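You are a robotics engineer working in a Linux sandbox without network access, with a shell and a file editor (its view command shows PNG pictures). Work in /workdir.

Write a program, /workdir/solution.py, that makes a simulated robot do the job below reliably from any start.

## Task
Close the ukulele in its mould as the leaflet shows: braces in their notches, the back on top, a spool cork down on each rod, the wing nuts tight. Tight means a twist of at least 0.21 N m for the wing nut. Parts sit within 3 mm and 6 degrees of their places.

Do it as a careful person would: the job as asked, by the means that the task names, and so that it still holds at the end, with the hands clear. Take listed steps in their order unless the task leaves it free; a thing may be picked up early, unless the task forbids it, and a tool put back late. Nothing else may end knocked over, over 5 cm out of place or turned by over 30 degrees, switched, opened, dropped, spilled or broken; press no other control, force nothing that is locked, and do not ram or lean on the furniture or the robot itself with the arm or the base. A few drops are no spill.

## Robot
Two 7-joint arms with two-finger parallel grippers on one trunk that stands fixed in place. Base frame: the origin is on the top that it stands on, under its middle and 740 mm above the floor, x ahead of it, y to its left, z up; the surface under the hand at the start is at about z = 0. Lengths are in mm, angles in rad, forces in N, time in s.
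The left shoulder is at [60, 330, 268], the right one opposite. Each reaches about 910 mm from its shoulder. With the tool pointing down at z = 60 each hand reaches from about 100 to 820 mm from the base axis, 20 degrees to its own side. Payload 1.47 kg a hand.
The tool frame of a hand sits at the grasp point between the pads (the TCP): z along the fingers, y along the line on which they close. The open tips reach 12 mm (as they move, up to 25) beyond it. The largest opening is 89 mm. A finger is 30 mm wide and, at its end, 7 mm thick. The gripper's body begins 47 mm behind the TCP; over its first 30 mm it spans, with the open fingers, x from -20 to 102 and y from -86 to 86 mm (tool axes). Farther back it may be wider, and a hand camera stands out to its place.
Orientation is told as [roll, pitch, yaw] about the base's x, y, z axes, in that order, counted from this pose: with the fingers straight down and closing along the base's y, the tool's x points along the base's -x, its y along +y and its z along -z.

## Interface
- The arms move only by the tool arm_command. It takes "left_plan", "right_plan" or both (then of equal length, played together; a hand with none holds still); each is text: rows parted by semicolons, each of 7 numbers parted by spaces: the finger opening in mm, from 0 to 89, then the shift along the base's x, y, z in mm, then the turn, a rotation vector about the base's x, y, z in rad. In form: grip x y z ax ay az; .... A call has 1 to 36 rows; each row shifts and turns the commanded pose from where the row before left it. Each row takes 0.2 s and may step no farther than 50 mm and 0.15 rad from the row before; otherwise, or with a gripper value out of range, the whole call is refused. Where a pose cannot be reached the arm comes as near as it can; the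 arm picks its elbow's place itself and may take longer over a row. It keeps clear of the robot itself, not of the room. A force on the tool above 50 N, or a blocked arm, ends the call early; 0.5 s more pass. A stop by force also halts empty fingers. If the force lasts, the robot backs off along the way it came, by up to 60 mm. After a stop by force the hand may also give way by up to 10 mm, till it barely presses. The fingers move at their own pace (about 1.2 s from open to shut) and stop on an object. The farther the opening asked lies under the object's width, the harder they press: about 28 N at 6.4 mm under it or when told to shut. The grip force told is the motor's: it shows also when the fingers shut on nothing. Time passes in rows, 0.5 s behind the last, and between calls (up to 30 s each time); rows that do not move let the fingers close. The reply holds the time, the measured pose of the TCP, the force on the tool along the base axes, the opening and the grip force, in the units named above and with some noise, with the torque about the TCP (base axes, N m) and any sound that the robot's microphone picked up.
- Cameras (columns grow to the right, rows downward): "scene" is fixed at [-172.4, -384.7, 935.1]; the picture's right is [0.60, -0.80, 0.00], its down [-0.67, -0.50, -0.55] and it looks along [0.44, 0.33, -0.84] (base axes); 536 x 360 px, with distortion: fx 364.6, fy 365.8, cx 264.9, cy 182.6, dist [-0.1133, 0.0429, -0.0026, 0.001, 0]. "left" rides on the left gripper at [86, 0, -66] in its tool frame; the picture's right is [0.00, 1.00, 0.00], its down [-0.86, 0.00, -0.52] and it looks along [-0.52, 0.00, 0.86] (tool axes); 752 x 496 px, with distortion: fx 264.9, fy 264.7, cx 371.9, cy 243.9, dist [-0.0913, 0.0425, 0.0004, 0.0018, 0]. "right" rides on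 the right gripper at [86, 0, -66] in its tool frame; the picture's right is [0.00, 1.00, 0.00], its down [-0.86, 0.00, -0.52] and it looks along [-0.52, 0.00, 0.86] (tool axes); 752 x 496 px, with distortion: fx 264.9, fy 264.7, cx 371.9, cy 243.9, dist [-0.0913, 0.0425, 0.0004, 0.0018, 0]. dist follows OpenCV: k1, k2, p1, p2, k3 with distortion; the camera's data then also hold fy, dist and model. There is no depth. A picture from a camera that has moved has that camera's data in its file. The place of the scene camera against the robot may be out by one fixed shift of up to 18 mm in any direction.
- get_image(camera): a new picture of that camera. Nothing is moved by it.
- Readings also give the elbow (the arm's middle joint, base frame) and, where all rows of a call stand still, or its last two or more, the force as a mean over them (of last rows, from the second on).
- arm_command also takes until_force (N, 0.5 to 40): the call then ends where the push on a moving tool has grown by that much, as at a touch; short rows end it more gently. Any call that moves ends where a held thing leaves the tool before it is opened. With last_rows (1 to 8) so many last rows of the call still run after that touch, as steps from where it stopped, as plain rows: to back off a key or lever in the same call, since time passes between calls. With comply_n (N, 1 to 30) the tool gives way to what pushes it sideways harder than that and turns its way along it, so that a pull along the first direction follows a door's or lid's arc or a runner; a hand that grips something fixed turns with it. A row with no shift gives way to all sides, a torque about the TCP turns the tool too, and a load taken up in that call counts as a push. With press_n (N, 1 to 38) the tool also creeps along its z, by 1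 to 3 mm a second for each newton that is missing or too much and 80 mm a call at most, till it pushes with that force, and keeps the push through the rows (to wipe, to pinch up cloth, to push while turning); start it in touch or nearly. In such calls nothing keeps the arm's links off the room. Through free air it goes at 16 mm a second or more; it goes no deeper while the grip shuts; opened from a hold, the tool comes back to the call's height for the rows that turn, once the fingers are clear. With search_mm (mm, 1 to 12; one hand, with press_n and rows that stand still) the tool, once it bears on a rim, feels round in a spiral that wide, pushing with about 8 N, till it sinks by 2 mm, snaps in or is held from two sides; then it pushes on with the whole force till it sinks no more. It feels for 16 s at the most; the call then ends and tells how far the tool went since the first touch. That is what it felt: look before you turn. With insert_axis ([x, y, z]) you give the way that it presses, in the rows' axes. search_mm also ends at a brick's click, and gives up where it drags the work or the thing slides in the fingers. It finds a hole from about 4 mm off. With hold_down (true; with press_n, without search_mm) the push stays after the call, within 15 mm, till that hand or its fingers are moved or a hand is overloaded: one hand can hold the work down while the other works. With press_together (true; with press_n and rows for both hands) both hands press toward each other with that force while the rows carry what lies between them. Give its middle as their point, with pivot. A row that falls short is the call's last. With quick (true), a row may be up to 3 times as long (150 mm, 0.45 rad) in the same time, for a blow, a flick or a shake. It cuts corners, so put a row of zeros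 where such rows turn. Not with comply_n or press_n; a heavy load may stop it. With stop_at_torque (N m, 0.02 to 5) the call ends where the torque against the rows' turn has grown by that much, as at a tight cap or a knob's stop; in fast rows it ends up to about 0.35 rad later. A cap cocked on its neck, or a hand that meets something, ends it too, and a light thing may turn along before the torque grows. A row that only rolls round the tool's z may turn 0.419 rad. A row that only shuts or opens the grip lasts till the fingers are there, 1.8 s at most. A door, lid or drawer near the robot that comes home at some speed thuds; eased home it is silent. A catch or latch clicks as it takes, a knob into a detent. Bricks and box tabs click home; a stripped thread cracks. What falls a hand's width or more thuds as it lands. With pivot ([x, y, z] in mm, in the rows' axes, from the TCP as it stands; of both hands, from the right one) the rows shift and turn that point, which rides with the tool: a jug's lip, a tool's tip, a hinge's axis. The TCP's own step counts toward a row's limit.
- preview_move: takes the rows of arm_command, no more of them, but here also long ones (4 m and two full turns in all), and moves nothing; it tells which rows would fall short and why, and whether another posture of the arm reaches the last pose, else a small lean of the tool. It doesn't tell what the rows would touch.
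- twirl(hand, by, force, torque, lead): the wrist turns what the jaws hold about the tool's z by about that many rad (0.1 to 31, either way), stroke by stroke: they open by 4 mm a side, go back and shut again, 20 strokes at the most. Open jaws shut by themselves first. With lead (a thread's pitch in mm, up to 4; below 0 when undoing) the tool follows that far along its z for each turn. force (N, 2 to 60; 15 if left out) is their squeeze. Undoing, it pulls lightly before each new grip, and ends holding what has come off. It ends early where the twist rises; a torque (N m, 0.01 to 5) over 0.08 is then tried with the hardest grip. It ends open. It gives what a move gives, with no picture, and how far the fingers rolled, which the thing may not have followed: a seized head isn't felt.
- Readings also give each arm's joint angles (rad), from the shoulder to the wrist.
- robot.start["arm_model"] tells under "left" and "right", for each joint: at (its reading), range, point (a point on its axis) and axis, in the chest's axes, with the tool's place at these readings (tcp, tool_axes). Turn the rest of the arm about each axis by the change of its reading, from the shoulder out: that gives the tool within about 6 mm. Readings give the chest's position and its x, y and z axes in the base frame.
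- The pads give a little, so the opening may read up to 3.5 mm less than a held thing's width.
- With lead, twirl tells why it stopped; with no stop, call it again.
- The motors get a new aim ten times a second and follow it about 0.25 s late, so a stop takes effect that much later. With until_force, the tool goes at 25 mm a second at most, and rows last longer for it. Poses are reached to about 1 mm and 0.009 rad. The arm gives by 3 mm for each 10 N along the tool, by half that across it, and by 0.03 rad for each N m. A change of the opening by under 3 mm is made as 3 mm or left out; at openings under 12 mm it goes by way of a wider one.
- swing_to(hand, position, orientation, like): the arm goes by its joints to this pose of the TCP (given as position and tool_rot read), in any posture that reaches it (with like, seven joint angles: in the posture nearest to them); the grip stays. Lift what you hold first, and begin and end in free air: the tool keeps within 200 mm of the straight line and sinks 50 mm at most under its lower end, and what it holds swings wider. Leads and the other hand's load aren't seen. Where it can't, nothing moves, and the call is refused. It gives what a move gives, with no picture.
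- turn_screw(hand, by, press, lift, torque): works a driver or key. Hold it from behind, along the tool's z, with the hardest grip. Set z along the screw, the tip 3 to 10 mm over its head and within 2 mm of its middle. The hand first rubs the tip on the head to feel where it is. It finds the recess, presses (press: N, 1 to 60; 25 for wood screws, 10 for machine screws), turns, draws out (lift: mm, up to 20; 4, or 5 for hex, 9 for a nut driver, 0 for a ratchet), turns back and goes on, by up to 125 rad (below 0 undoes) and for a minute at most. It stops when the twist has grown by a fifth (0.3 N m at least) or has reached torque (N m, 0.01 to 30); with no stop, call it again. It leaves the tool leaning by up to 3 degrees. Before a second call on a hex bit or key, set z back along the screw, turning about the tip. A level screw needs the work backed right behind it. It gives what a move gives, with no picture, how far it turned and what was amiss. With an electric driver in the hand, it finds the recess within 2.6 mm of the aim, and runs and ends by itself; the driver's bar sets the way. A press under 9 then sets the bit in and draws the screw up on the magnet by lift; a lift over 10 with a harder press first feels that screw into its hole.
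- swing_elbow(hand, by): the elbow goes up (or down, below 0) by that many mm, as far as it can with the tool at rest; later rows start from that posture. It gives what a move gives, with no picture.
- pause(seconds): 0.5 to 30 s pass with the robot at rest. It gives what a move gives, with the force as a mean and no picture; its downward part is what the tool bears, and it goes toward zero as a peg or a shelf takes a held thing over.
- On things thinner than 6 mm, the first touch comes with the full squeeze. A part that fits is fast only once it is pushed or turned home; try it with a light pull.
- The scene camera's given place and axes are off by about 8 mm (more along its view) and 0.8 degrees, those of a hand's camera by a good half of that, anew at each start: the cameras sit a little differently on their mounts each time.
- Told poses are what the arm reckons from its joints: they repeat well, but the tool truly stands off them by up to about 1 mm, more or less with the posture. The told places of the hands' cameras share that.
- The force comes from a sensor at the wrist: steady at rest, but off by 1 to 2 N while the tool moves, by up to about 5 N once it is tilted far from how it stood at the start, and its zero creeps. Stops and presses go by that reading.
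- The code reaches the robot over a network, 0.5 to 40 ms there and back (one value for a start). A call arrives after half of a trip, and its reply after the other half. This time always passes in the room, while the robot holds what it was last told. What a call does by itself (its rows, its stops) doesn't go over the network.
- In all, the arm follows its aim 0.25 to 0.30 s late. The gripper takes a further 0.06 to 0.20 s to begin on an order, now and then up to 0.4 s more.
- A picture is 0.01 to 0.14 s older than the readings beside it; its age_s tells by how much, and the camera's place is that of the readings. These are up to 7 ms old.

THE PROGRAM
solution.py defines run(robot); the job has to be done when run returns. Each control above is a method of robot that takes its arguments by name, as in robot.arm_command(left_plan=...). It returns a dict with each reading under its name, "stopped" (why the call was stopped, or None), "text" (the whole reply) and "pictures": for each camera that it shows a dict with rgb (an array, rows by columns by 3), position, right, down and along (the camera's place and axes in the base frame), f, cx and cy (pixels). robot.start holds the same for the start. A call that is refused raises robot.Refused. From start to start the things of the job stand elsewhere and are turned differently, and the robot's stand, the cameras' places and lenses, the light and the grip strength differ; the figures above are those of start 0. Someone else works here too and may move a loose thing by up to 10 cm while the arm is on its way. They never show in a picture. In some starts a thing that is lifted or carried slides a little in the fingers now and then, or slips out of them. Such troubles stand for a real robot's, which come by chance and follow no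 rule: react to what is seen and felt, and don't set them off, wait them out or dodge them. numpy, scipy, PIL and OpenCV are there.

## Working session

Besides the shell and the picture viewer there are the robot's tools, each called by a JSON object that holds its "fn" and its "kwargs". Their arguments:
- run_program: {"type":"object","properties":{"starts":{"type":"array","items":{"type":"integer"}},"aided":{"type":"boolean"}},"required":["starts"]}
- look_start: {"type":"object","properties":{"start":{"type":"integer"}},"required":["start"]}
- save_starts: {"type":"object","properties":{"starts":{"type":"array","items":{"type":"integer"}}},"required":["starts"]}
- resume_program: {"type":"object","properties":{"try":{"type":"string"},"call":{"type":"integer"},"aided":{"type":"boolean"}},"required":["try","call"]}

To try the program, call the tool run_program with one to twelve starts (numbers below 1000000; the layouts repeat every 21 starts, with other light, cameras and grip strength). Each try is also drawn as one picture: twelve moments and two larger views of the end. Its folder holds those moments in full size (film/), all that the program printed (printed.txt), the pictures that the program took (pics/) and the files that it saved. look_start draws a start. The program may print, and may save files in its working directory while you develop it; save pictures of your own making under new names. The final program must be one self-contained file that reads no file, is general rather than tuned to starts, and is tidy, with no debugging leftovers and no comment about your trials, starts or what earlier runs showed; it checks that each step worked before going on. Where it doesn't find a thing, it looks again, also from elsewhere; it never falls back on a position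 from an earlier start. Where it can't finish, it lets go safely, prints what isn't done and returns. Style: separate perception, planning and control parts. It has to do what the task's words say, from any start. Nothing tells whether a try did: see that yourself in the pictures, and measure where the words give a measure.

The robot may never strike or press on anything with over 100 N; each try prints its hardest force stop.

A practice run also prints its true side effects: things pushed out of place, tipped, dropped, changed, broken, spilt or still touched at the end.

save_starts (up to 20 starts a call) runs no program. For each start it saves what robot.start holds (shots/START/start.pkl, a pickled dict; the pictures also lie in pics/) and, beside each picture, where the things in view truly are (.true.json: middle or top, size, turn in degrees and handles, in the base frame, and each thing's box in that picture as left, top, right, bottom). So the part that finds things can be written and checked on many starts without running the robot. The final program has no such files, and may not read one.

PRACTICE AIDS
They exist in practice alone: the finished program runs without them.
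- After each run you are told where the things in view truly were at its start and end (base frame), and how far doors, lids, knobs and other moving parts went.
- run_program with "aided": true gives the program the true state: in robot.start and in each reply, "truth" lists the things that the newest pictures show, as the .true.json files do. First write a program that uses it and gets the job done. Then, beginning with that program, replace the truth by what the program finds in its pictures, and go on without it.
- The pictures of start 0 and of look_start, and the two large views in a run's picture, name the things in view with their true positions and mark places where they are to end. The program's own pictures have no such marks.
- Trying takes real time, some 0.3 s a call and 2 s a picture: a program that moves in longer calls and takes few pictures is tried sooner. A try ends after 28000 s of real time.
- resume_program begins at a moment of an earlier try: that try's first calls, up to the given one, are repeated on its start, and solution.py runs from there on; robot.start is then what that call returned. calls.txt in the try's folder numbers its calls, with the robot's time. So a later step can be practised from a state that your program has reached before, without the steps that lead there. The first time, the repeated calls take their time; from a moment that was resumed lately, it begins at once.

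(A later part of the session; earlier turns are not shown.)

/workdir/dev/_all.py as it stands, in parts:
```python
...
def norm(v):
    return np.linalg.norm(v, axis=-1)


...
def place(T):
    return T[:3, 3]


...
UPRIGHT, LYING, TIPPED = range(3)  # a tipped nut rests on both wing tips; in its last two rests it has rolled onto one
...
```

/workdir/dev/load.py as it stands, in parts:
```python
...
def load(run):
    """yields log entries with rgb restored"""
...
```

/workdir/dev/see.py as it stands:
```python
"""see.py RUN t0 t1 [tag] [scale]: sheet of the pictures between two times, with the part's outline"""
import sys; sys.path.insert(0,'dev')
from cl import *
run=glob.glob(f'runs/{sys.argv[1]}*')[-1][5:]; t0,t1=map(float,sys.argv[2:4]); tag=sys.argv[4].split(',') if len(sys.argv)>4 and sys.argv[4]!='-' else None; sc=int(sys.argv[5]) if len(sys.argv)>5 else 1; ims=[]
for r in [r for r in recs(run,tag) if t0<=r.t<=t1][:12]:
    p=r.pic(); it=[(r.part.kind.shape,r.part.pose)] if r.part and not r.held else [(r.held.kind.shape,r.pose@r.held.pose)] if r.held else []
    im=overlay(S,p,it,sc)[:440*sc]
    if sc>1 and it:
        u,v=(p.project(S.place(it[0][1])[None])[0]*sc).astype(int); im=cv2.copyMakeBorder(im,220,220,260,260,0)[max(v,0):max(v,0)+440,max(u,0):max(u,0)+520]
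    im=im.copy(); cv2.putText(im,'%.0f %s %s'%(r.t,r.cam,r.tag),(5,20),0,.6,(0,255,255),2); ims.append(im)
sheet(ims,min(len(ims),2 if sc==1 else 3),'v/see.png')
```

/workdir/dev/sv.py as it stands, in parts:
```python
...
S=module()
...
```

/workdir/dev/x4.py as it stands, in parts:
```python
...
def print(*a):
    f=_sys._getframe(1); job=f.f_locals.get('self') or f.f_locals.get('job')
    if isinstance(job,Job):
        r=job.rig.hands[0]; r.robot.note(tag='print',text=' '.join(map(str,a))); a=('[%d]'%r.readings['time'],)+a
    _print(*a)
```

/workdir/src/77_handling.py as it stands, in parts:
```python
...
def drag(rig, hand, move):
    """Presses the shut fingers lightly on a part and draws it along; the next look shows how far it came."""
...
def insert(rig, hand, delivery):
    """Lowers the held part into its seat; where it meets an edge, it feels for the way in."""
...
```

```bash
cd /workdir && export OMP_NUM_THREADS=1 OPENBLAS_NUM_THREADS=1; cat > dev/gr.py <<'E'
"""gr.py PATTERN [all]: each nut move with the true rest at its last look, its grasp and its outcome"""
import sys,pickle,glob,numpy as np
np.set_printoptions(precision=1,suppress=True,linewidth=200)
for f in sorted(glob.glob(f'runs/{sys.argv[1]}*/log.pkl')):
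    L=pickle.load(open(f,'rb')); t=0; cur=None; out=[]; tag=None; k=-1
    for name,kw,r,_ in L:
        t=r.get('time',t)
        if name=='note': tag=kw['tag']; k+=tag=='snap'
        if name=='note' and tag=='snap': cur=None
        if name=='note' and tag=='move':
            if 'nut' in kw['what']:
                G=kw['grasp']; R=kw['reach']; cur=dict(k=k,t=t,what=kw['what'],y=G[:3,1],pitch=np.degrees(np.arcsin(R[2,0])),o=None,msg='',tilt=None,fd=''); out.append(cur)
        elif cur and name=='note' and tag=='print': cur['msg']+=kw['text'][17:40]
        elif cur and name=='arm_command' and 'refused' not in r:
            h='left' if 'left_plan' in kw else 'right'
            if 'until_force' in kw and not cur['fd']: cur['fd']='down'+('T' if r['stopped'] else '')
            elif cur['fd'] and cur['o'] is None and kw[h+'_plan'].startswith('0.0'): cur['o']=r[h+'_opening']
        elif cur and name=='get_image' and tag=='come_down' and r.get('truth'):
            p=np.array(cur['what'].split('[')[1].split(']')[0].split(),float); c=[x for x in r['truth'] if 'nut' in x['name']]
            if c: x=min(c,key=lambda x:np.linalg.norm(np.array(x['centre'][:2])-p)); cur['tilt']='%d/%d'%(x['tilt'],x['foot_top_z'][1])
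    print(f[5:-8])
    for c in out:
        plain=c['fd'] and not c['msg'] and ('seat' in c['what'] or 'stand' in c['what'] and c['tilt']=='90/14' and c['o']>31)
        if not plain or len(sys.argv)>2: print(' %.0f s%d %s p%.0f true %s %s o=%s %s'%(c['t'],c['k'],c['what'][8:],c['pitch'],c['tilt'],c['fd'] or 'replan',c['o'],c['msg']))
E
python3 dev/gr.py 019_start75 all; python3 dev/gr.py 019_start78 all
```

```text
019_start75
 390 s10 1 [483 138] l c5.4 stand p0 true 90/14 down o=32.9 
 418 s11 0 [307 610] l c0.6 seat p0 true 0/17 down o=2.9  fingers missed the hub
 568 s13 1 [214  39] r c10.9 carry p-9 true 90/14 down o=16.8 
 590 s14 1 [320  85] l c5.9 stand p0 true 90/18 down o=None 
 604 s15 4 [319  88] r c6.3 stand p-0 true 90/18 downT o=9.2  fingers missed the win
 625 s16 4 [320  87] l c6.3 stand p-0 true 90/18 down o=None 
 634 s17 1 [ 75 116] r c12.0 carry p0 true 90/14 down o=32.9 
 663 s18 1 [177  61] r c6.1 stand p0 true 90/18 down o=None 
 672 s19 3 [180  62] r c6.0 stand p0 true 90/18 downT o=9.2  fingers missed the win
 688 s20 3 [180  62] l c6.4 stand p-0 true 90/18 down o=None 
 700 s21 3 [184  57] l c6.2 stand p-0 true 90/18 downT o=22.3 
 727 s22 0 [407 610] l c1.6 seat p0 true 0/17 down o=None 
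 735 s23 0 [407 605] l c1.0 seat p0 true 0/17 down o=2.9 
 867 s24 1 [74 68] l c12.5 carry p-29 true 90/14 down o=8.4  fingers missed the win
 884 s25 1 [74 69] r c11.9 carry p-17 true 90/18 down o=None 
 896 s26 4 [310  89] l c9.7 carry p0 true 90/18 down o=19.9 
 922 s27 1 [435  94] l c5.4 stand p0 true 121/16 down o=None 
 932 s28 3 [75 65] r c12.9 carry p-29 true 90/18 down o=26.8 
 962 s29 1 [290  85] l c5.4 stand p0 true 90/18 down o=None 
 974 s30 3 [290  86] r c6.7 stand p-0 true 90/18 downT o=22.3 
 1003 s31 0 [117  60] l c2.0 seat p0 true 0/17 down o=None 
 1015 s32 0 [115  65] l c2.2 seat p0 true 0/17 down o=2.9 
 1146 s33 3 [225 358] r c14.1 carry p9 true 90/18 downT o=None ething is in the way at
 1167 s34 3 [225 358] r c15.8 carry p9 true 90/18 down o=12.0 
 1187 s35 1 [290  85] l c5.7 stand p0 true 90/18 down o=None 
 1199 s36 3 [297  92] l c7.3 stand p0 true 90/18 downT o=22.1 
 1224 s37 0 [117  60] l c2.4 seat p0 true 0/17 down o=None 
 1235 s38 0 [115  64] l c2.5 seat p0 true 0/17 down o=2.9 
 1325 s39 2 [422  90] l c16.4 carry p0 true 121/16 down o=32.9 
 1350 s40 1 [289  90] l c6.3 stand p0 true 121/16 down o=None 
 1359 s41 2 [291  90] r c16.1 carry p-0 true 121/16 down o=32.9 
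 1382 s42 1 [109  60] r c6.1 stand p0 true 121/16 down o=None 
 1388 s43 2 [111  60] r c16.3 carry p-0 true 121/16 down o=32.9 
 1406 s44 1 [290  94] r c6.2 stand p0 true 121/16 down o=None 
 1412 s45 2 [291  94] l c16.3 carry p-0 true 121/16 down o=32.9 
 1436 s46 1 [416  90] l c6.2 stand p0 true 121/16 down o=None 
 1442 s47 2 [415  90] l c16.4 carry p-0 true None replan o=None way for the left arm
 1455 s48 2 [415  90] r c16.6 carry p-0 true 121/16 down o=32.9 
 1485 s49 1 [109  60] r c6.1 stand p0 true 121/16 down o=None 
 1491 s50 2 [111  61] r c16.1 carry p-0 true 121/16 down o=32.9 
 1510 s51 1 [290  94] r c6.2 stand p0 true 121/16 down o=None 
 1516 s52 2 [291  93] r c16.4 carry p-0 true 121/16 down o=32.9 
 1534 s53 1 [109  60] r c6.1 stand p0 true 121/16 down o=None 
 1540 s54 2 [111  60] r c16.0 carry p-0 true 121/16 down o=32.9 
 1557 s55 1 [290  94] r c6.2 stand p0 true 121/16 down o=None 
 1562 s56 2 [291  94] r c16.4 carry p-0 true 121/16 down o=32.9 
 1582 s57 1 [109  60] r c6.1 stand p0 true 121/16 down o=None 
 1588 s58 2 [110  60] r c16.0 carry p-0 true 121/16 down o=32.9 
 1607 s59 1 [290  94] r c6.2 stand p0 true 121/16 down o=None 
 1613 s60 2 [292  93] r c16.4 carry p-0 true 121/16 down o=32.9 
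 1631 s61 1 [109  60] r c6.1 stand p0 true 121/16 down o=None 
 1637 s62 2 [110  60] r c16.3 carry p-0 true 121/16 down o=32.9 
 1656 s63 1 [290  94] r c6.2 stand p0 true 121/16 down o=None 
 1662 s64 2 [291  94] r c16.4 carry p-0 true 121/16 down o=32.9 
 1680 s65 1 [109  60] r c6.1 stand p0 true 121/16 down o=None 
 1685 s66 2 [110  60] r c16.1 carry p-0 true 121/16 down o=32.9 
 1702 s67 1 [290  94] r c6.2 stand p0 true 121/16 down o=None 
 1708 s68 2 [291  94] r c16.4 carry p-0 true 121/16 down o=32.9 
 1726 s69 1 [109  60] r c6.1 stand p0 true 121/16 down o=None g nut gets into its plag nut
019_start78
 420 s10 1 [ 517 -352] r c7.8 stand p-0 true 90/14 down o=32.8 
 451 s11 0 [ 308 -250] l c1.3 seat p0 true 0/17 down o=2.9 
 580 s12 1 [ 92 -59] l c11.7 carry p-17 true 90/14 down o=11.2 
 602 s13 1 [368 251] l c5.7 stand p0 true 90/18 down o=None 
 612 s14 3 [376 251] l c5.6 stand p-0 true 90/18 downT o=32.8  wing nut has slipped o
 635 s15 4 [304 191] r c6.1 stand p0 true 90/18 downT o=22.1 
 667 s16 0 [428 280] l c0.5 seat p0 true 0/17 down o=None 
 680 s17 0 [426 286] l c0.4 seat p0 true 0/17 down o=2.9 
 809 s18 1 [ 235 -313] l c11.1 carry p-9 true 90/14 down o=16.3 
 834 s19 1 [368 268] l c6.0 stand p0 true 90/18 down o=None 
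 843 s20 4 [372 268] l c5.7 stand p-0 true 90/18 downT o=22.1  wing nut has slipped o
 871 s21 1 [ 211 -176] l c12.7 carry p-0 true 90/14 down o=16.8 
 899 s22 1 [360 255] l c6.1 stand p0 true 90/18 down o=None 
 908 s23 3 [368 253] l c5.8 stand p-0 true 90/18 downT o=32.3  wing nut has slipped o
 939 s24 3 [283 160] l c12.9 carry p9 true 105/16 down o=None 
 954 s25 1 [283 159] l c12.7 carry p9 true 105/16 down o=16.0 
 979 s26 1 [358 268] l c6.4 stand p0 true 90/18 down o=None 
 988 s27 4 [360 267] l c5.9 stand p0 true 90/18 downT o=33.3 
 1015 s28 0 [458 290] l c0.8 seat p0 true 0/17 down o=2.9 
 1141 s29 1 [ 617 -260] r c17.6 carry p-17 true 90/14 down o=8.0  fingers missed the win
 1163 s30 1 [ 617 -260] r c19.4 carry p-17 true 90/18 down o=None 
 1178 s31 3 [ 621 -248] r c18.8 carry p-28 true 90/18 down o=8.3  fingers missed the win
 1199 s32 3 [ 621 -248] r c20.5 carry p46 true 121/16 down o=None 
 1219 s33 2 [ 628 -253] r c25.5 carry p46 true 121/16 down o=12.0 
 1248 s34 1 [ 355 -265] r c6.8 stand p0 true 121/16 down o=None 
 1260 s35 2 [ 350 -261] r c16.7 carry p0 true 121/16 down o=33.6 
 1282 s36 1 [ 515 -335] r c6.0 stand p0 true 121/16 down o=32.8 
 1311 s37 0 [318 260] r c1.0 seat p0 true 121/16 down o=None 
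 1323 s38 2 [324 263] l c16.2 carry p0 true 121/16 down o=32.8 
 1350 s39 1 [428 288] l c6.0 stand p0 true 121/16 down o=None 
 1356 s40 2 [427 287] l c16.4 carry p-0 true 121/16 down o=32.8 
 1375 s41 1 [300 254] r c6.4 stand p0 true 121/16 down o=None 
 1387 s42 2 [302 253] l c16.5 carry p-0 true 121/16 down o=32.8 
 1411 s43 1 [422 287] l c6.0 stand p0 true 121/16 down o=None 
 1417 s44 2 [421 286] l c16.3 carry p-0 true 121/16 down o=32.8 
 1436 s45 1 [300 254] r c6.4 stand p0 true 121/16 down o=None 
 1447 s46 2 [302 253] r c16.8 carry p-0 true 121/16 down o=32.8 
 1469 s47 1 [ 390 -256] r c6.2 stand p0 true 121/16 down o=None 
 1475 s48 2 [ 392 -257] r c15.8 carry p-0 true 121/16 down o=32.8 
 1496 s49 1 [ 515 -335] r c5.9 stand p0 true 121/16 down o=32.8 
 1522 s50 0 [318 260] r c1.0 seat p0 true 121/16 down o=None 
 1533 s51 2 [324 263] l c16.3 carry p-0 true 121/16 down o=32.8 
 1560 s52 1 [428 288] l c6.0 stand p0 true 121/16 down o=None 
 1565 s53 2 [427 287] l c16.4 carry p-0 true 121/16 down o=32.8 
 1584 s54 1 [300 254] r c6.4 stand p0 true 121/16 down o=None 
 1595 s55 2 [302 253] l c16.5 carry p-0 true 121/16 down o=32.8 
 1618 s56 1 [422 287] l c6.0 stand p0 true 121/16 down o=None 
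 1624 s57 2 [422 287] l c16.2 carry p-0 true 121/16 down o=32.8 
 1644 s58 1 [300 254] r c6.4 stand p0 true 121/16 down o=None 
 1654 s59 2 [303 253] l c16.5 carry p-0 true 121/16 down o=32.8 g nut gets into its plag nut, wing nut
```

```bash
cd /workdir && export OMP_NUM_THREADS=1 OPENBLAS_NUM_THREADS=1; for n in 60 61 74 76 79; do python3 dev/gr.py 019_start$n | grep -v "stand.*o=None\|seat.*o=None"; done
```

```text
019_start60
 780 s17 0 [ 558 -280] r c0.7 seat p0 true 0/17 down o=2.7  fingers missed the hub
 1317 s23 1 [472 -85] r c11.8 carry p-0 true 90/18 down o=None 
 1328 s24 3 [471 -84] r c11.7 carry p0 true 90/18 down o=3.1  fingers missed the win
 1342 s25 3 [471 -84] l c12.6 carry p0 true 76/34 down o=None 
019_start61
 1085 s19 0 [308 410] l c1.3 seat p0 true 0/17 down o=2.8  fingers missed the hub
 1294 s21 1 [461 -86] l c10.3 carry p0 true 90/14 down o=32.8 
 1332 s23 3 [409 413] l c6.4 stand p-0 true 90/18 downT o=22.4 
 1365 s25 0 [309 434] l c1.6 seat p0 true 0/17 down o=2.8 osed and clamped.
019_start74
 914 s16 4 [ 566 -308] r c10.6 carry p-0 true 90/18 down o=None 
 930 s17 1 [ 351 -180] l c11.3 carry p-9 true 90/14 down o=33.2 
 972 s19 3 [418 306] l c6.2 stand p-0 true 90/18 downT o=22.4 
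 1009 s21 0 [320 334] r c1.6 seat p0 true 0/17 down o=2.8  fingers missed the hub
 1225 s24 3 [ 589 -371] r c17.2 carry p-29 true 90/18 down o=8.4  fingers missed the win
 1246 s25 3 [ 589 -370] l c17.4 carry p46 true 90/18 down o=None 
 1266 s26 3 [ 593 -368] r c16.6 carry p-29 true 90/18 down o=12.0 
 1306 s28 3 [ 346 -206] r c11.3 carry p-0 true 90/18 down o=16.8 
 1356 s31 3 [ 444 -217] l c7.5 stand p-0 true 90/18 down o=33.2 
 1382 s32 0 [ 298 -210] l c1.6 seat p0 true 0/17 down o=2.8 osed and clamped.
019_start76
 748 s13 1 [ 569 -208] r c11.1 carry p-17 true 90/14 down o=0.0  fingers missed the win
 762 s14 1 [ 568 -208] r c11.7 carry p-17 true 90/18 down o=None 
 768 s15 4 [ 567 -200] r c11.8 carry p-17 true 90/18 down o=9.1  fingers missed the win
 783 s16 1 [ 412 -274] l c11.4 carry p-17 true 90/14 down o=8.0  fingers missed the win
 805 s17 1 [ 412 -274] r c11.5 carry p-17 true 121/16 down o=None 
 820 s18 1 [101  22] r c12.5 carry p-17 true 90/14 down o=12.0 
 855 s20 3 [ 291 -209] l c11.1 carry p-0 true 90/18 down o=12.8 
 971 s23 4 [ 566 -200] r c13.1 carry p-17 true 90/18 down o=None 
 983 s24 4 [ 569 -202] r c13.3 carry p-28 true 90/18 down o=11.2 
 1015 s26 4 [ 289 -214] r c11.3 carry p0 true 90/18 down o=16.8 
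 1047 s28 4 [ 431 -186] r c5.8 stand p-0 true 90/18 downT o=22.4  wing nut has slipped o
 1069 s29 4 [ 416 -175] l c6.4 stand p0 true 90/18 downT o=22.1 
 1210 s32 2 [ 403 -271] r c18.6 carry p-17 true 121/16 down o=8.0  fingers missed the win
 1226 s33 2 [ 403 -271] r c19.1 carry p-9 true 90/18 down o=None 
 1234 s34 4 [ 402 -269] l c13.1 carry p-17 true 90/18 down o=12.0 
 1270 s36 4 [405 309] l c6.6 stand p-0 true 90/18 downT o=8.8  fingers missed the win
 1291 s38 4 [401 311] l c7.1 stand p-0 true 90/18 downT o=22.4 
 1323 s40 0 [506 345] l c1.5 seat p0 true 0/17 down o=2.9 osed and clamped.
019_start79
 497 s12 0 [ 327 -110] l c0.9 seat p0 true 0/17 down o=2.9  fingers missed the hub
 818 s16 1 [102 -41] r c11.3 carry p-17 true 90/14 down o=8.1  fingers missed the win
 835 s17 1 [101 -42] l c11.2 carry p-17 true 90/18 down o=None 
 846 s18 3 [103 -44] l c11.5 carry p-17 true 90/18 down o=8.1  fingers missed the win
 860 s19 3 [103 -44] l c12.1 carry p-9 true 90/18 down o=None 
 885 s20 3 [104 -48] l c11.9 carry p-9 true 90/18 down o=9.3  fingers missed the win
 900 s21 1 [ 201 -101] l c10.3 carry p-0 true 90/14 down o=32.8 
 932 s23 3 [415 408] l c6.1 stand p-0 true 90/18 downT o=22.3 
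 1092 s26 3 [104 -48] r c13.9 carry p9 true 90/18 down o=None 
 1108 s27 3 [ 99 -44] r c12.8 carry p-17 true 90/18 down o=8.1  fingers missed the win
 1125 s28 3 [ 98 -44] l c12.6 carry p-29 true 90/18 down o=8.4  fingers missed the win
 1144 s29 3 [ 98 -47] r c12.6 carry p-9 true 90/18 down o=None 
 1156 s30 3 [ 98 -52] r c12.4 carry p-9 true 90/18 down o=15.9 
 1188 s32 3 [ 384 -110] r c10.6 carry p0 true 90/18 down o=17.1 
 1220 s34 3 [ 278 -118] l c6.6 stand p-0 true 90/18 downT o=22.3 
 1256 s36 0 [ 439 -116] r c1.1 seat p0 true 0/17 down o=2.9  fingers missed the hub
 1452 s38 1 [487  52] l c14.4 carry p0 true 90/14 down o=32.8 
 1490 s40 4 [400 416] l c6.6 stand p0 true 90/18 downT o=9.3  fingers missed the win
 1510 s42 4 [399 424] l c6.9 stand p-0 true 90/18 downT o=22.0  wing nut has slipped o
 1533 s43 4 [408 413] l c6.6 stand p-0 true 90/18 downT o=22.0 
 1568 s45 0 [495 445] l c1.7 seat p0 true 0/17 down o=2.9 osed and clamped.
```

```bash
cd /workdir && export OMP_NUM_THREADS=1 OPENBLAS_NUM_THREADS=1
python3 dev/lg.py 019_start64 | head -8; python3 - <<'E'
import pickle
L=pickle.load(open('/workdir/runs/019_start64/log.pkl','rb')); t=0; last=None
for l in L:
    t=l[2].get('time',t)
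    for x in l[2].get('truth') or []:
        if x['name']=='long brace' and x!=last: print(round(t),x); last=x
E
python3 dev/lg.py 019_start64 175 235 | cut -c1-220
```

```text
112 snap0 middle brace0 [111 109] r c2.2 seat
172 snap1 short brace0 [162  70] l c1.2 seat
198 snap2 long brace0 [240  24] r c12.9 drag
218 snap3 long brace0 [242 226] r c1.6 seat
299   !! Trying again: no long brace that can be taken is to be seen
366   !! Trying again: no long brace that can be taken is to be seen
433   !! Trying again: no long brace that can be taken is to be seen
503   !! Trying again: no long brace that can be taken is to be seen
0 {'name': 'long brace', 'centre': [240.0, 24.0, 9.0], 'size': [7.0, 149.0, 13.0], 'yaw': 179.0, 'tilt': 13, 'foot_top_z': [0.0, 17.0]}
213 {'name': 'long brace', 'centre': [239.0, 24.0, 8.0], 'size': [7.0, 149.0, 13.0], 'yaw': 180.0, 'tilt': 37, 'foot_top_z': [0.0, 15.0]}
214 {'name': 'long brace', 'centre': [237.0, 26.0, 4.0], 'size': [7.0, 149.0, 13.0], 'yaw': 1.0, 'tilt': 90, 'foot_top_z': [0.0, 7.0]}
178.1 r swi  -> [ 439.5 -330.1  398. ] y-3.14 o24.1 F[-0.2  0.4  0.1] Tz0.00 
180.6 l swi  -> [164.5  69.4 116.6] y1.60 o23.4 F[-0.3  0.1  0.1] Tz0.02 
   look come_down 81
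181.6 l arm 2 g24 d[  0.   -0.  -47.8] a0.00  -> [165.   69.9  68.5] y1.60 o23.4 F[-0.3  0.3  0.1] Tz0.02 
   look come_down 83
184.1 l arm 9 g24 d[ -2.1  -0.7 -40.5] a0.00 until=4 -> [162.5  68.6  28.3] y1.60 o23.4 F[-0.4  0.2  0.1] Tz0.02 
185.5 l arm 1 g0 d[0. 0. 0.] a0.00  -> [162.3  68.6  28.3] y1.60 o6.6 F[-0.1  0.3  0.1] Tz0.02 
187.0 l arm 4 g0 d[ 0.  0. 90.] a0.00  -> [162.1  69.  118.1] y1.60 o6.6 F[-0.1  0.1  0.1] Tz0.02 
   look pick 87
190.1 l swi  -> [358.4  61.8 175.1] y0.00 o6.6 F[-0.3  0.3  0.1] Tz0.01 
191.0 l arm 2 g0 d[ -0.2  -0.1 -51.1] a0.00  -> [358.3  61.9 123.5] y0.00 o6.6 F[-0.4  0.3  0.2] Tz0.01 
   look come_over_seat 90
195.4 l arm 18 g0 d[  0.   0. -42.] a0.00 until=3.5 -> [358.4  61.9  84.9] y0.00 o6.6 F[-0.1  0.5  0.7] Tz0.01  the force on the tool changed by as much as was asked; the 
196.5 l arm 1 g24 d[0. 0. 0.] a0.00  -> [358.4  61.9  84.9] y0.00 o24.1 F[-0.2  0.3  0.2] Tz0.02 
198.0 l arm 4 g24 d[ 0.  0. 90.] a0.00  -> [358.4  61.8 175.2] y0.00 o24.1 F[ 0.   0.  -0.2] Tz0.02 
   look insert 94
198 snap2 long brace0 [240  24] r c12.9 drag
201.4 r arm 1 g0 d[0. 0. 0.] a0.00  -> [ 439.7 -329.7  397.7] y-3.14 o0.0 F[0.  0.1 0. ] Tz-0.01 
205.0 l swi  -> [439.8 329.9 398. ] y3.14 o24.1 F[-0.2  0.3  0.1] Tz0.02 
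206.8 r swi  -> [232.5 -29.8 127.1] y-1.57 o0.0 F[ 0.8  1.  -0.2] Tz-0.07 
   look come_down 98
207.8 r arm 2 g0 d[  0.1   0.2 -46.7] a0.00  -> [233.4 -29.1  80.4] y-1.58 o0.0 F[ 0.7  0.9 -0.2] Tz-0.06 
   look come_down 100
212.6 r arm 19 g0 d[ -1.1   1.8 -45.1] a-0.00 until=3 -> [232.5 -27.3  38.2] y-1.58 o0.0 F[ 0.7  0.9 -0.2] Tz-0.06  the force on the tool changed by as much as was asked; the 
214.1 r arm 34 g0 d[  1.3 200.    0.5] a0.00 press=4 inser=[0, 0, -1] -> [230.5  -6.   34.6] y-1.58 o4.5 F[ 0.8  1.  -0.3] Tz-0.08  the force on the tool passed its limit at 50 N (the reading
215.7 r arm 4 g0 d[ 0.  0. 90.] a0.00  -> [230.7  -5.4 125.1] y-1.58 o0.0 F[0.9 1.3 0.1] Tz-0.09 
217.1 r arm 1 g42 d[0. 0. 0.] a0.00  -> [230.8  -5.5 124.3] y-1.58 o42.0 F[ 0.6  0.8 -0.2] Tz-0.06 
218.2 r arm 2 g42 d[ 0.3  0.5 14.7] a0.00 until=15 -> [230.4  -4.7 139. ] y-1.58 o42.0 F[ 0.8  0.8 -0.4] Tz-0.07 
218 snap3 long brace0 [242 226] r c1.6 seat
219.6 r arm 1 g24 d[0. 0. 0.] a0.00  -> [230.4  -5.  138.9] y-1.58 o24.1 F[ 0.7  0.8 -0.5] Tz-0.06 
221.8 r swi  -> [243.9 225.6 120.9] y-1.57 o24.1 F[ 0.  -0.2 -0.1] Tz-0.01 
   look come_down 108
222.7 r arm 2 g24 d[  0.2   0.2 -46.7] a-0.00  -> [243.7 225.2  74.8] y-1.57 o24.1 F[-0.2  0.1  0.5] Tz0.00 
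   look come_down 110
224.6 r arm 4 g24 d[-0.3 -0.4 30.4] a-0.00 until=15 -> [243.4 225.2 104.8] y-1.57 o24.1 F[0.2 0.  0. ] Tz0.00 
227.1 r swi  -> [ 439.8 -331.3  398.5] y3.14 o24.1 F[ 0.1 -0.2  0.2] Tz0.00 
230.2 l swi  -> [126.6 183.  220.2] y-2.78 o24.1 F[-0.3  0.1 -0.1] Tz-0.03 
   look view 114
231.7 l swi  -> [153.7 176.5 260.4] y-2.40 o24.1 F[-0.3 -0.1 -0.3] Tz-0.06 
232.9 l swi  -> [241.  109.7 224. ] y-1.97 o24.1 F[-0.4 -0.1 -0.4] Tz-0.07 
   look view 117
```

```bash
cd /workdir && export OMP_NUM_THREADS=1 OPENBLAS_NUM_THREADS=1; python3 dev/see.py 019_start64 205 209 come_down 3; python3 - <<'E'
import pickle,glob,json
L=pickle.load(open('/workdir/runs/019_start64/log.pkl','rb')); t=0; last=None
for l in L:
    t=l[2].get('time',t)
    if 212<t<215 and l[0]=='arm_command': print(l[2]['text'][:900])
    for x in l[2].get('truth') or []:
        if x['name']=='brace rest' and x!=last: print(round(t),x); last=x
for n in range(21):
    for c in ('scene',):
        for x in json.load(open(f'/workdir/shots/{n}/pics/000_{c}.true.json'))['things']:
            if 'brace' in x['name'] and x['tilt'] not in (0,) : print(n,x['name'],x['centre'],x['yaw'],x['tilt'],x['foot_top_z'])
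E
```

```text
41 {'name': 'brace rest', 'centre': [216.0, 63.0, 4.0], 'size': [415.0, 26.0, 8.0], 'yaw': -86.0, 'tilt': 0, 'foot_top_z': [0.0, 8.0]}
time: 212.6
left_position: [439.8, 329.9, 397.9]
left_tool_rot: [0.002, 0.002, 3.138]
left_contact_force: [-0.2, 0.3, 0.1]
left_ft_torque: [-0.05, -0.02, 0.02]
left_opening: 24.1
left_finger_force: 0.2
left_joint angles: [0.005, -0.307, -0.005, 1.866, 0.0, 1.58, -0.002]
left_elbow: [22.1, 329.9, 562.8]
right_position: [232.5, -27.3, 38.2]
right_tool_rot: [0.637, -0.007, -1.579]
right_contact_force: [0.7, 0.9, -0.2]
right_ft_torque: [-0.08, 0.08, -0.06]
right_opening: 0.0
right_finger_force: 22.0
right_joint angles: [0.883, 0.045, 0.412, 2.705, -1.299, 0.66, 0.899]
right_elbow: [82.8, -268.9, 559.0]
right joints allow a turn about the tool's z of: [2.094, -3.84]
chest position: [0.0, -0.1, 268.0]
chest axes: [[1.0, 0.0, 0.0], [0.0, 1.0, 0.0], [0.0, 0.0, 1.0]]
head pan, tilt: [0.014, 1.124]
stopped in row 19 (right hand): the force on the tool changed by as much as was asked; the commanded
213 {'name': 'brace rest', 'centre': [214.0, 63.0, 4.0], 'size': [415.0, 26.0, 8.0], 'yaw': -87.0, 'tilt': 0, 'foot_top_z': [0.0, 8.0]}
time: 214.1
left_position: [439.8, 330.0, 397.9]
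left_tool_rot: [0.002, 0.002, 3.138]
left_contact_force: [-0.3, 0.3, 0.0]
left_ft_torque: [-0.05, -0.03, 0.02]
left_opening: 24.1
left_finger_force: 0.2
left_joint angles: [0.005, -0.307, -0.005, 1.866, 0.0, 1.58, -0.002]
left_elbow: [22.1, 329.9, 562.8]
right_position: [230.5, -6.0, 34.6]
right_tool_rot: [0.637, -0.007, -1.578]
right_contact_force: [0.8, 1.0, -0.3]
right_ft_torque: [-0.1, 0.09, -0.08]
right_opening: 4.5
right_finger_force: 0.1
right_joint angles: [0.899, 0.115, 0.424, 2.634, -1.292, 0.696, 0.904]
right_elbow: [93.8, -252.8, 554.2]
right joints allow a turn about the tool's z of: [2.094, -3.84]
chest position: [0.0, -0.1, 268.0]
chest axes: [[1.0, 0.0, 0.0], [0.0, 1.0, 0.0], [0.0, 0.0, 1.0]]
head pan, tilt: [0.014, 1.124]
stops so far: 1, the hardest at 50 N
stopped in row 6 (right hand): the force on the tool passed its l
214 {'name': 'brace rest', 'centre': [213.0, 64.0, 4.0], 'size': [415.0, 26.0, 8.0], 'yaw': -87.0, 'tilt': 0, 'foot_top_z': [0.0, 8.0]}
0 long brace [105.0, 88.0, 9.0] 94.0 2 [0.0, 19.0]
1 long brace [240.0, 24.0, 9.0] 179.0 13 [0.0, 17.0]
3 short brace [151.0, 206.0, 9.0] -104.0 3 [0.0, 18.0]
3 long brace [115.0, -115.0, 9.0] 99.0 2 [0.0, 17.0]
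8 middle brace [225.0, -109.0, 9.0] 23.0 5 [0.0, 18.0]
13 long brace [184.0, -19.0, 10.0] -159.0 8 [0.0, 21.0]
14 short brace [231.0, 684.0, 4.0] -153.0 90 [0.0, 7.0]
14 long brace [170.0, 538.0, 10.0] 75.0 3 [0.0, 20.0]
16 short brace [176.0, 326.0, 9.0] -145.0 6 [0.0, 19.0]
18 short brace [173.0, -84.0, 10.0] -89.0 4 [0.0, 19.0]
19 middle brace [170.0, 110.0, 4.0] -3.0 90 [0.0, 7.0]
20 middle brace [213.0, -94.0, 10.0] 39.0 6 [0.0, 21.0]
```

View /workdir/v/see.png

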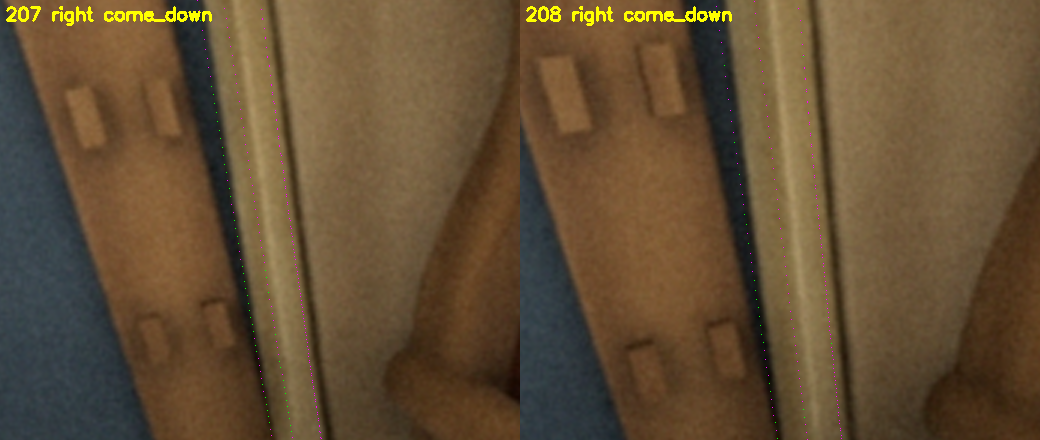

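```bash
cd /workdir && export OMP_NUM_THREADS=1 OPENBLAS_NUM_THREADS=1; cat > dev/t1.py <<'E'
import sys; sys.path.insert(0,'dev')
from cl import *
L=pickle.load(open('/workdir/runs/019_start64/log.pkl','rb')); t=0
for l in L:
    t=l[2].get('time',t)
    if 213<t<214.5 and l[0]=='arm_command': print(l[2]['text'][l[2]['text'].index('stopped in'):][:600])
snaps=[l[1]['snap'] for l in L if l[1].get('tag')=='snap']
for k in (2,3,4,5,6): print(k,[(p[0],S.place(p[1]).round(1),p[2],round(p[3],2),np.degrees(np.arcsin(p[1][2,:2])).round()) for p in snaps[k]['parts'] if p[0] in('long brace','brace rest')])
E
python3 dev/t1.py; python3 dev/lg.py 019_start60 | head -8;  python3 dev/lg.py 019_start60 165 215 | cut -c1-200 | head -24; cat dev/mkres.py
```

```text
stopped in row 6 (right hand): the force on the tool passed its limit at 50 N (the readings are from after the stop); the commanded pose is now the measured one
2 [('brace rest', array([216.4,  63.1,  -1.1]), 0, 0.96, array([0., 0.])), ('long brace', array([239.8,  24.2,   5.8]), 0, 0.64, array([-1.,  8.]))]
3 [('brace rest', array([216.4,  63.1,  -1.1]), 0, 0.96, array([0., 0.])), ('long brace', array([242.4, 226.1,   8. ]), 0, 0.0, array([-0.,  3.]))]
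4 [('brace rest', array([216.4,  63.1,  -1.1]), 0, 0.96, array([0., 0.])), ('long brace', array([237.3,  26.3,   3.4]), 1, 0.65, array([ 0., 87.]))]
5 [('brace rest', array([216.4,  63.1,  -1.1]), 0, 0.96, array([0., 0.])), ('long brace', array([237.3,  26.3,   3.4]), 1, 0.65, array([ 0., 87.]))]
6 [('brace rest', array([216.4,  63.1,  -1.1]), 0, 0.96, array([0., 0.])), ('long brace', array([237.3,  26.3,   3.4]), 1, 0.65, array([ 0., 87.]))]
117 snap0 middle brace0 [132 164] r c2.3 seat
172 snap1 short brace0 [174 -84] l c1.6 seat
200 snap2 long brace0 [237  60] r c12.5 drag
226 snap3 long brace0 [239 262] r c1.5 seat
248 snap4 long brace0 [240 127] r c10.0 drag
273 snap5 long brace0 [236 257] r c1.5 seat
283 snap6 long brace0 [242 249] r c1.3 seat
334 snap7 back0 [369 334] l c1.5 seat
165.1 r arm 2 g0 d[ -0.5   0.1 -51.3] a0.00  -> [357.3 114.9 122.9] y-3.14 o6.7 F[-0.2  0.   0. ] Tz-0.01 
   look come_over_seat 75
169.6 r arm 18 g0 d[  0.   0. -42.] a0.00 until=3.5 -> [357.7 115.3  84.3] y-3.14 o6.7 F[-0.2  0.   0.8] Tz0.00  the force on the tool changed by as much as was asked; the 
170.8 r arm 1 g24 d[0. 0. 0.] a0.00  -> [357.7 115.   83.8] y-3.14 o23.5 F[-0.5 -2.3  0.2] Tz0.01 
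172.0 r arm 3 g24 d[ 0.  0. 90.] a0.00  -> [356.8 115.1 173.9] y-3.14 o23.9 F[-0.1 -0.6 -0.2] Tz0.00 
   look insert 79
172 snap1 short brace0 [174 -84] l c1.6 seat
174.9 l arm 1 g24 d[0. 0. 0.] a0.00  -> [320.  329.9 397.7] y3.14 o23.5 F[-0.1 -0.3 -0.1] Tz0.01 
177.8 r swi  -> [ 440.5 -329.2  398.4] y3.14 o23.9 F[-0.1 -0.1  0. ] Tz-0.01 
180.7 l swi  -> [159.7 -83.9 119.2] y0.03 o23.5 F[-0.3  0.1  0. ] Tz0.00 
   look come_down 83
181.9 l arm 2 g24 d[  0.   -0.  -47.7] a0.00  -> [160.1 -84.   71.7] y0.03 o23.5 F[-0.1 -0.2 -0.2] Tz0.00 
   look come_down 85
184.5 l arm 9 g24 d[ -0.   -0.7 -42. ] a0.00 until=4 -> [159.7 -84.7  30.1] y0.03 o23.5 F[ 0.  -0.2  0.1] Tz-0.01 
185.9 l arm 1 g0 d[0. 0. 0.] a0.00  -> [159.7 -84.9  30.1] y0.03 o7.1 F[ 0.2 -0.1  0.1] Tz-0.01 
187.3 l arm 4 g0 d[ 0.  0. 90.] a0.00  -> [159.1 -84.6 119.5] y0.03 o6.7 F[0.1 0.  0.1] Tz-0.01 
   look pick 89
189.5 l swi  -> [290.5 -33.8 182.4] y1.55 o6.7 F[ 0.3 -0.2  0.2] Tz0.00 
191.6 l swi  -> [369.6  62.1 175.1] y3.14 o6.7 F[-0.2 -0.3  0.2] Tz-0.01 
192.6 l arm 2 g0 d[ -0.    0.2 -51.3] a0.00  -> [370.2  62.1 123.5] y3.14 o6.7 F[ 0.  -0.1 -0.2] Tz-0.01 
   look come_over_seat 93
197.0 l arm 18 g0 d[ -0.2  -0.3 -42.3] a0.00 until=3.5 -> [370.3  61.9  84.5] y3.14 o6.7 F[ 0.  -0.2  0.1] Tz-0.01  the force on the tool changed by as much as was asked; the 
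198.3 l arm 1 g24 d[0. 0. 0.] a0.00  -> [370.   62.1  84.3] y3.14 o23.9 F[0.  0.  0.1] Tz-0.02 
199.8 l arm 4 g24 d[ 0.  0. 90.] a0.00  -> [369.2  62.6 174.2] y3.14 o23.9 F[-0.1 -0.1  0. ] Tz-0.01 
"""mkres.py RUN K [extra.py]: build a dev solution that resumes from snapshot K of a run"""
import sys,pickle,os
L=pickle.load(open(f'runs/{sys.argv[1]}/log.pkl','rb')); s=[l[1]['snap'] for l in L if l[0]=='note' and l[1].get('tag')=='snap'][int(sys.argv[2])]
open('dev/_res.py','w').write('_SNAP=%r\ndef run(robot):\n    job=_restore(robot,_pk.loads(_SNAP))\n    try: job.work(); job.retire()\n    except Trouble as t: print("Giving up",t)\n'%pickle.dumps(s))
os.system('sh dev/mk.sh "dev/x4.py dev/_res.py %s"'%' '.join(sys.argv[3:])); print('resume try runs/%s call %d'%(sys.argv[1],s['call']))
```

```bash
cd /workdir && wc -l src/*.py
```

```text
   128 src/10_head.py
   127 src/20_robot.py
   153 src/30_things.py
    17 src/35_grid.py
   202 src/40_picture.py
   218 src/50_find.py
    44 src/52_check.py
   111 src/55_bench.py
   134 src/60_space.py
    45 src/62_views.py
   127 src/64_grasps.py
   262 src/66_moves.py
   139 src/70_hand.py
   253 src/75_rig.py
   282 src/77_handling.py
   128 src/80_job.py
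  2370 total
```

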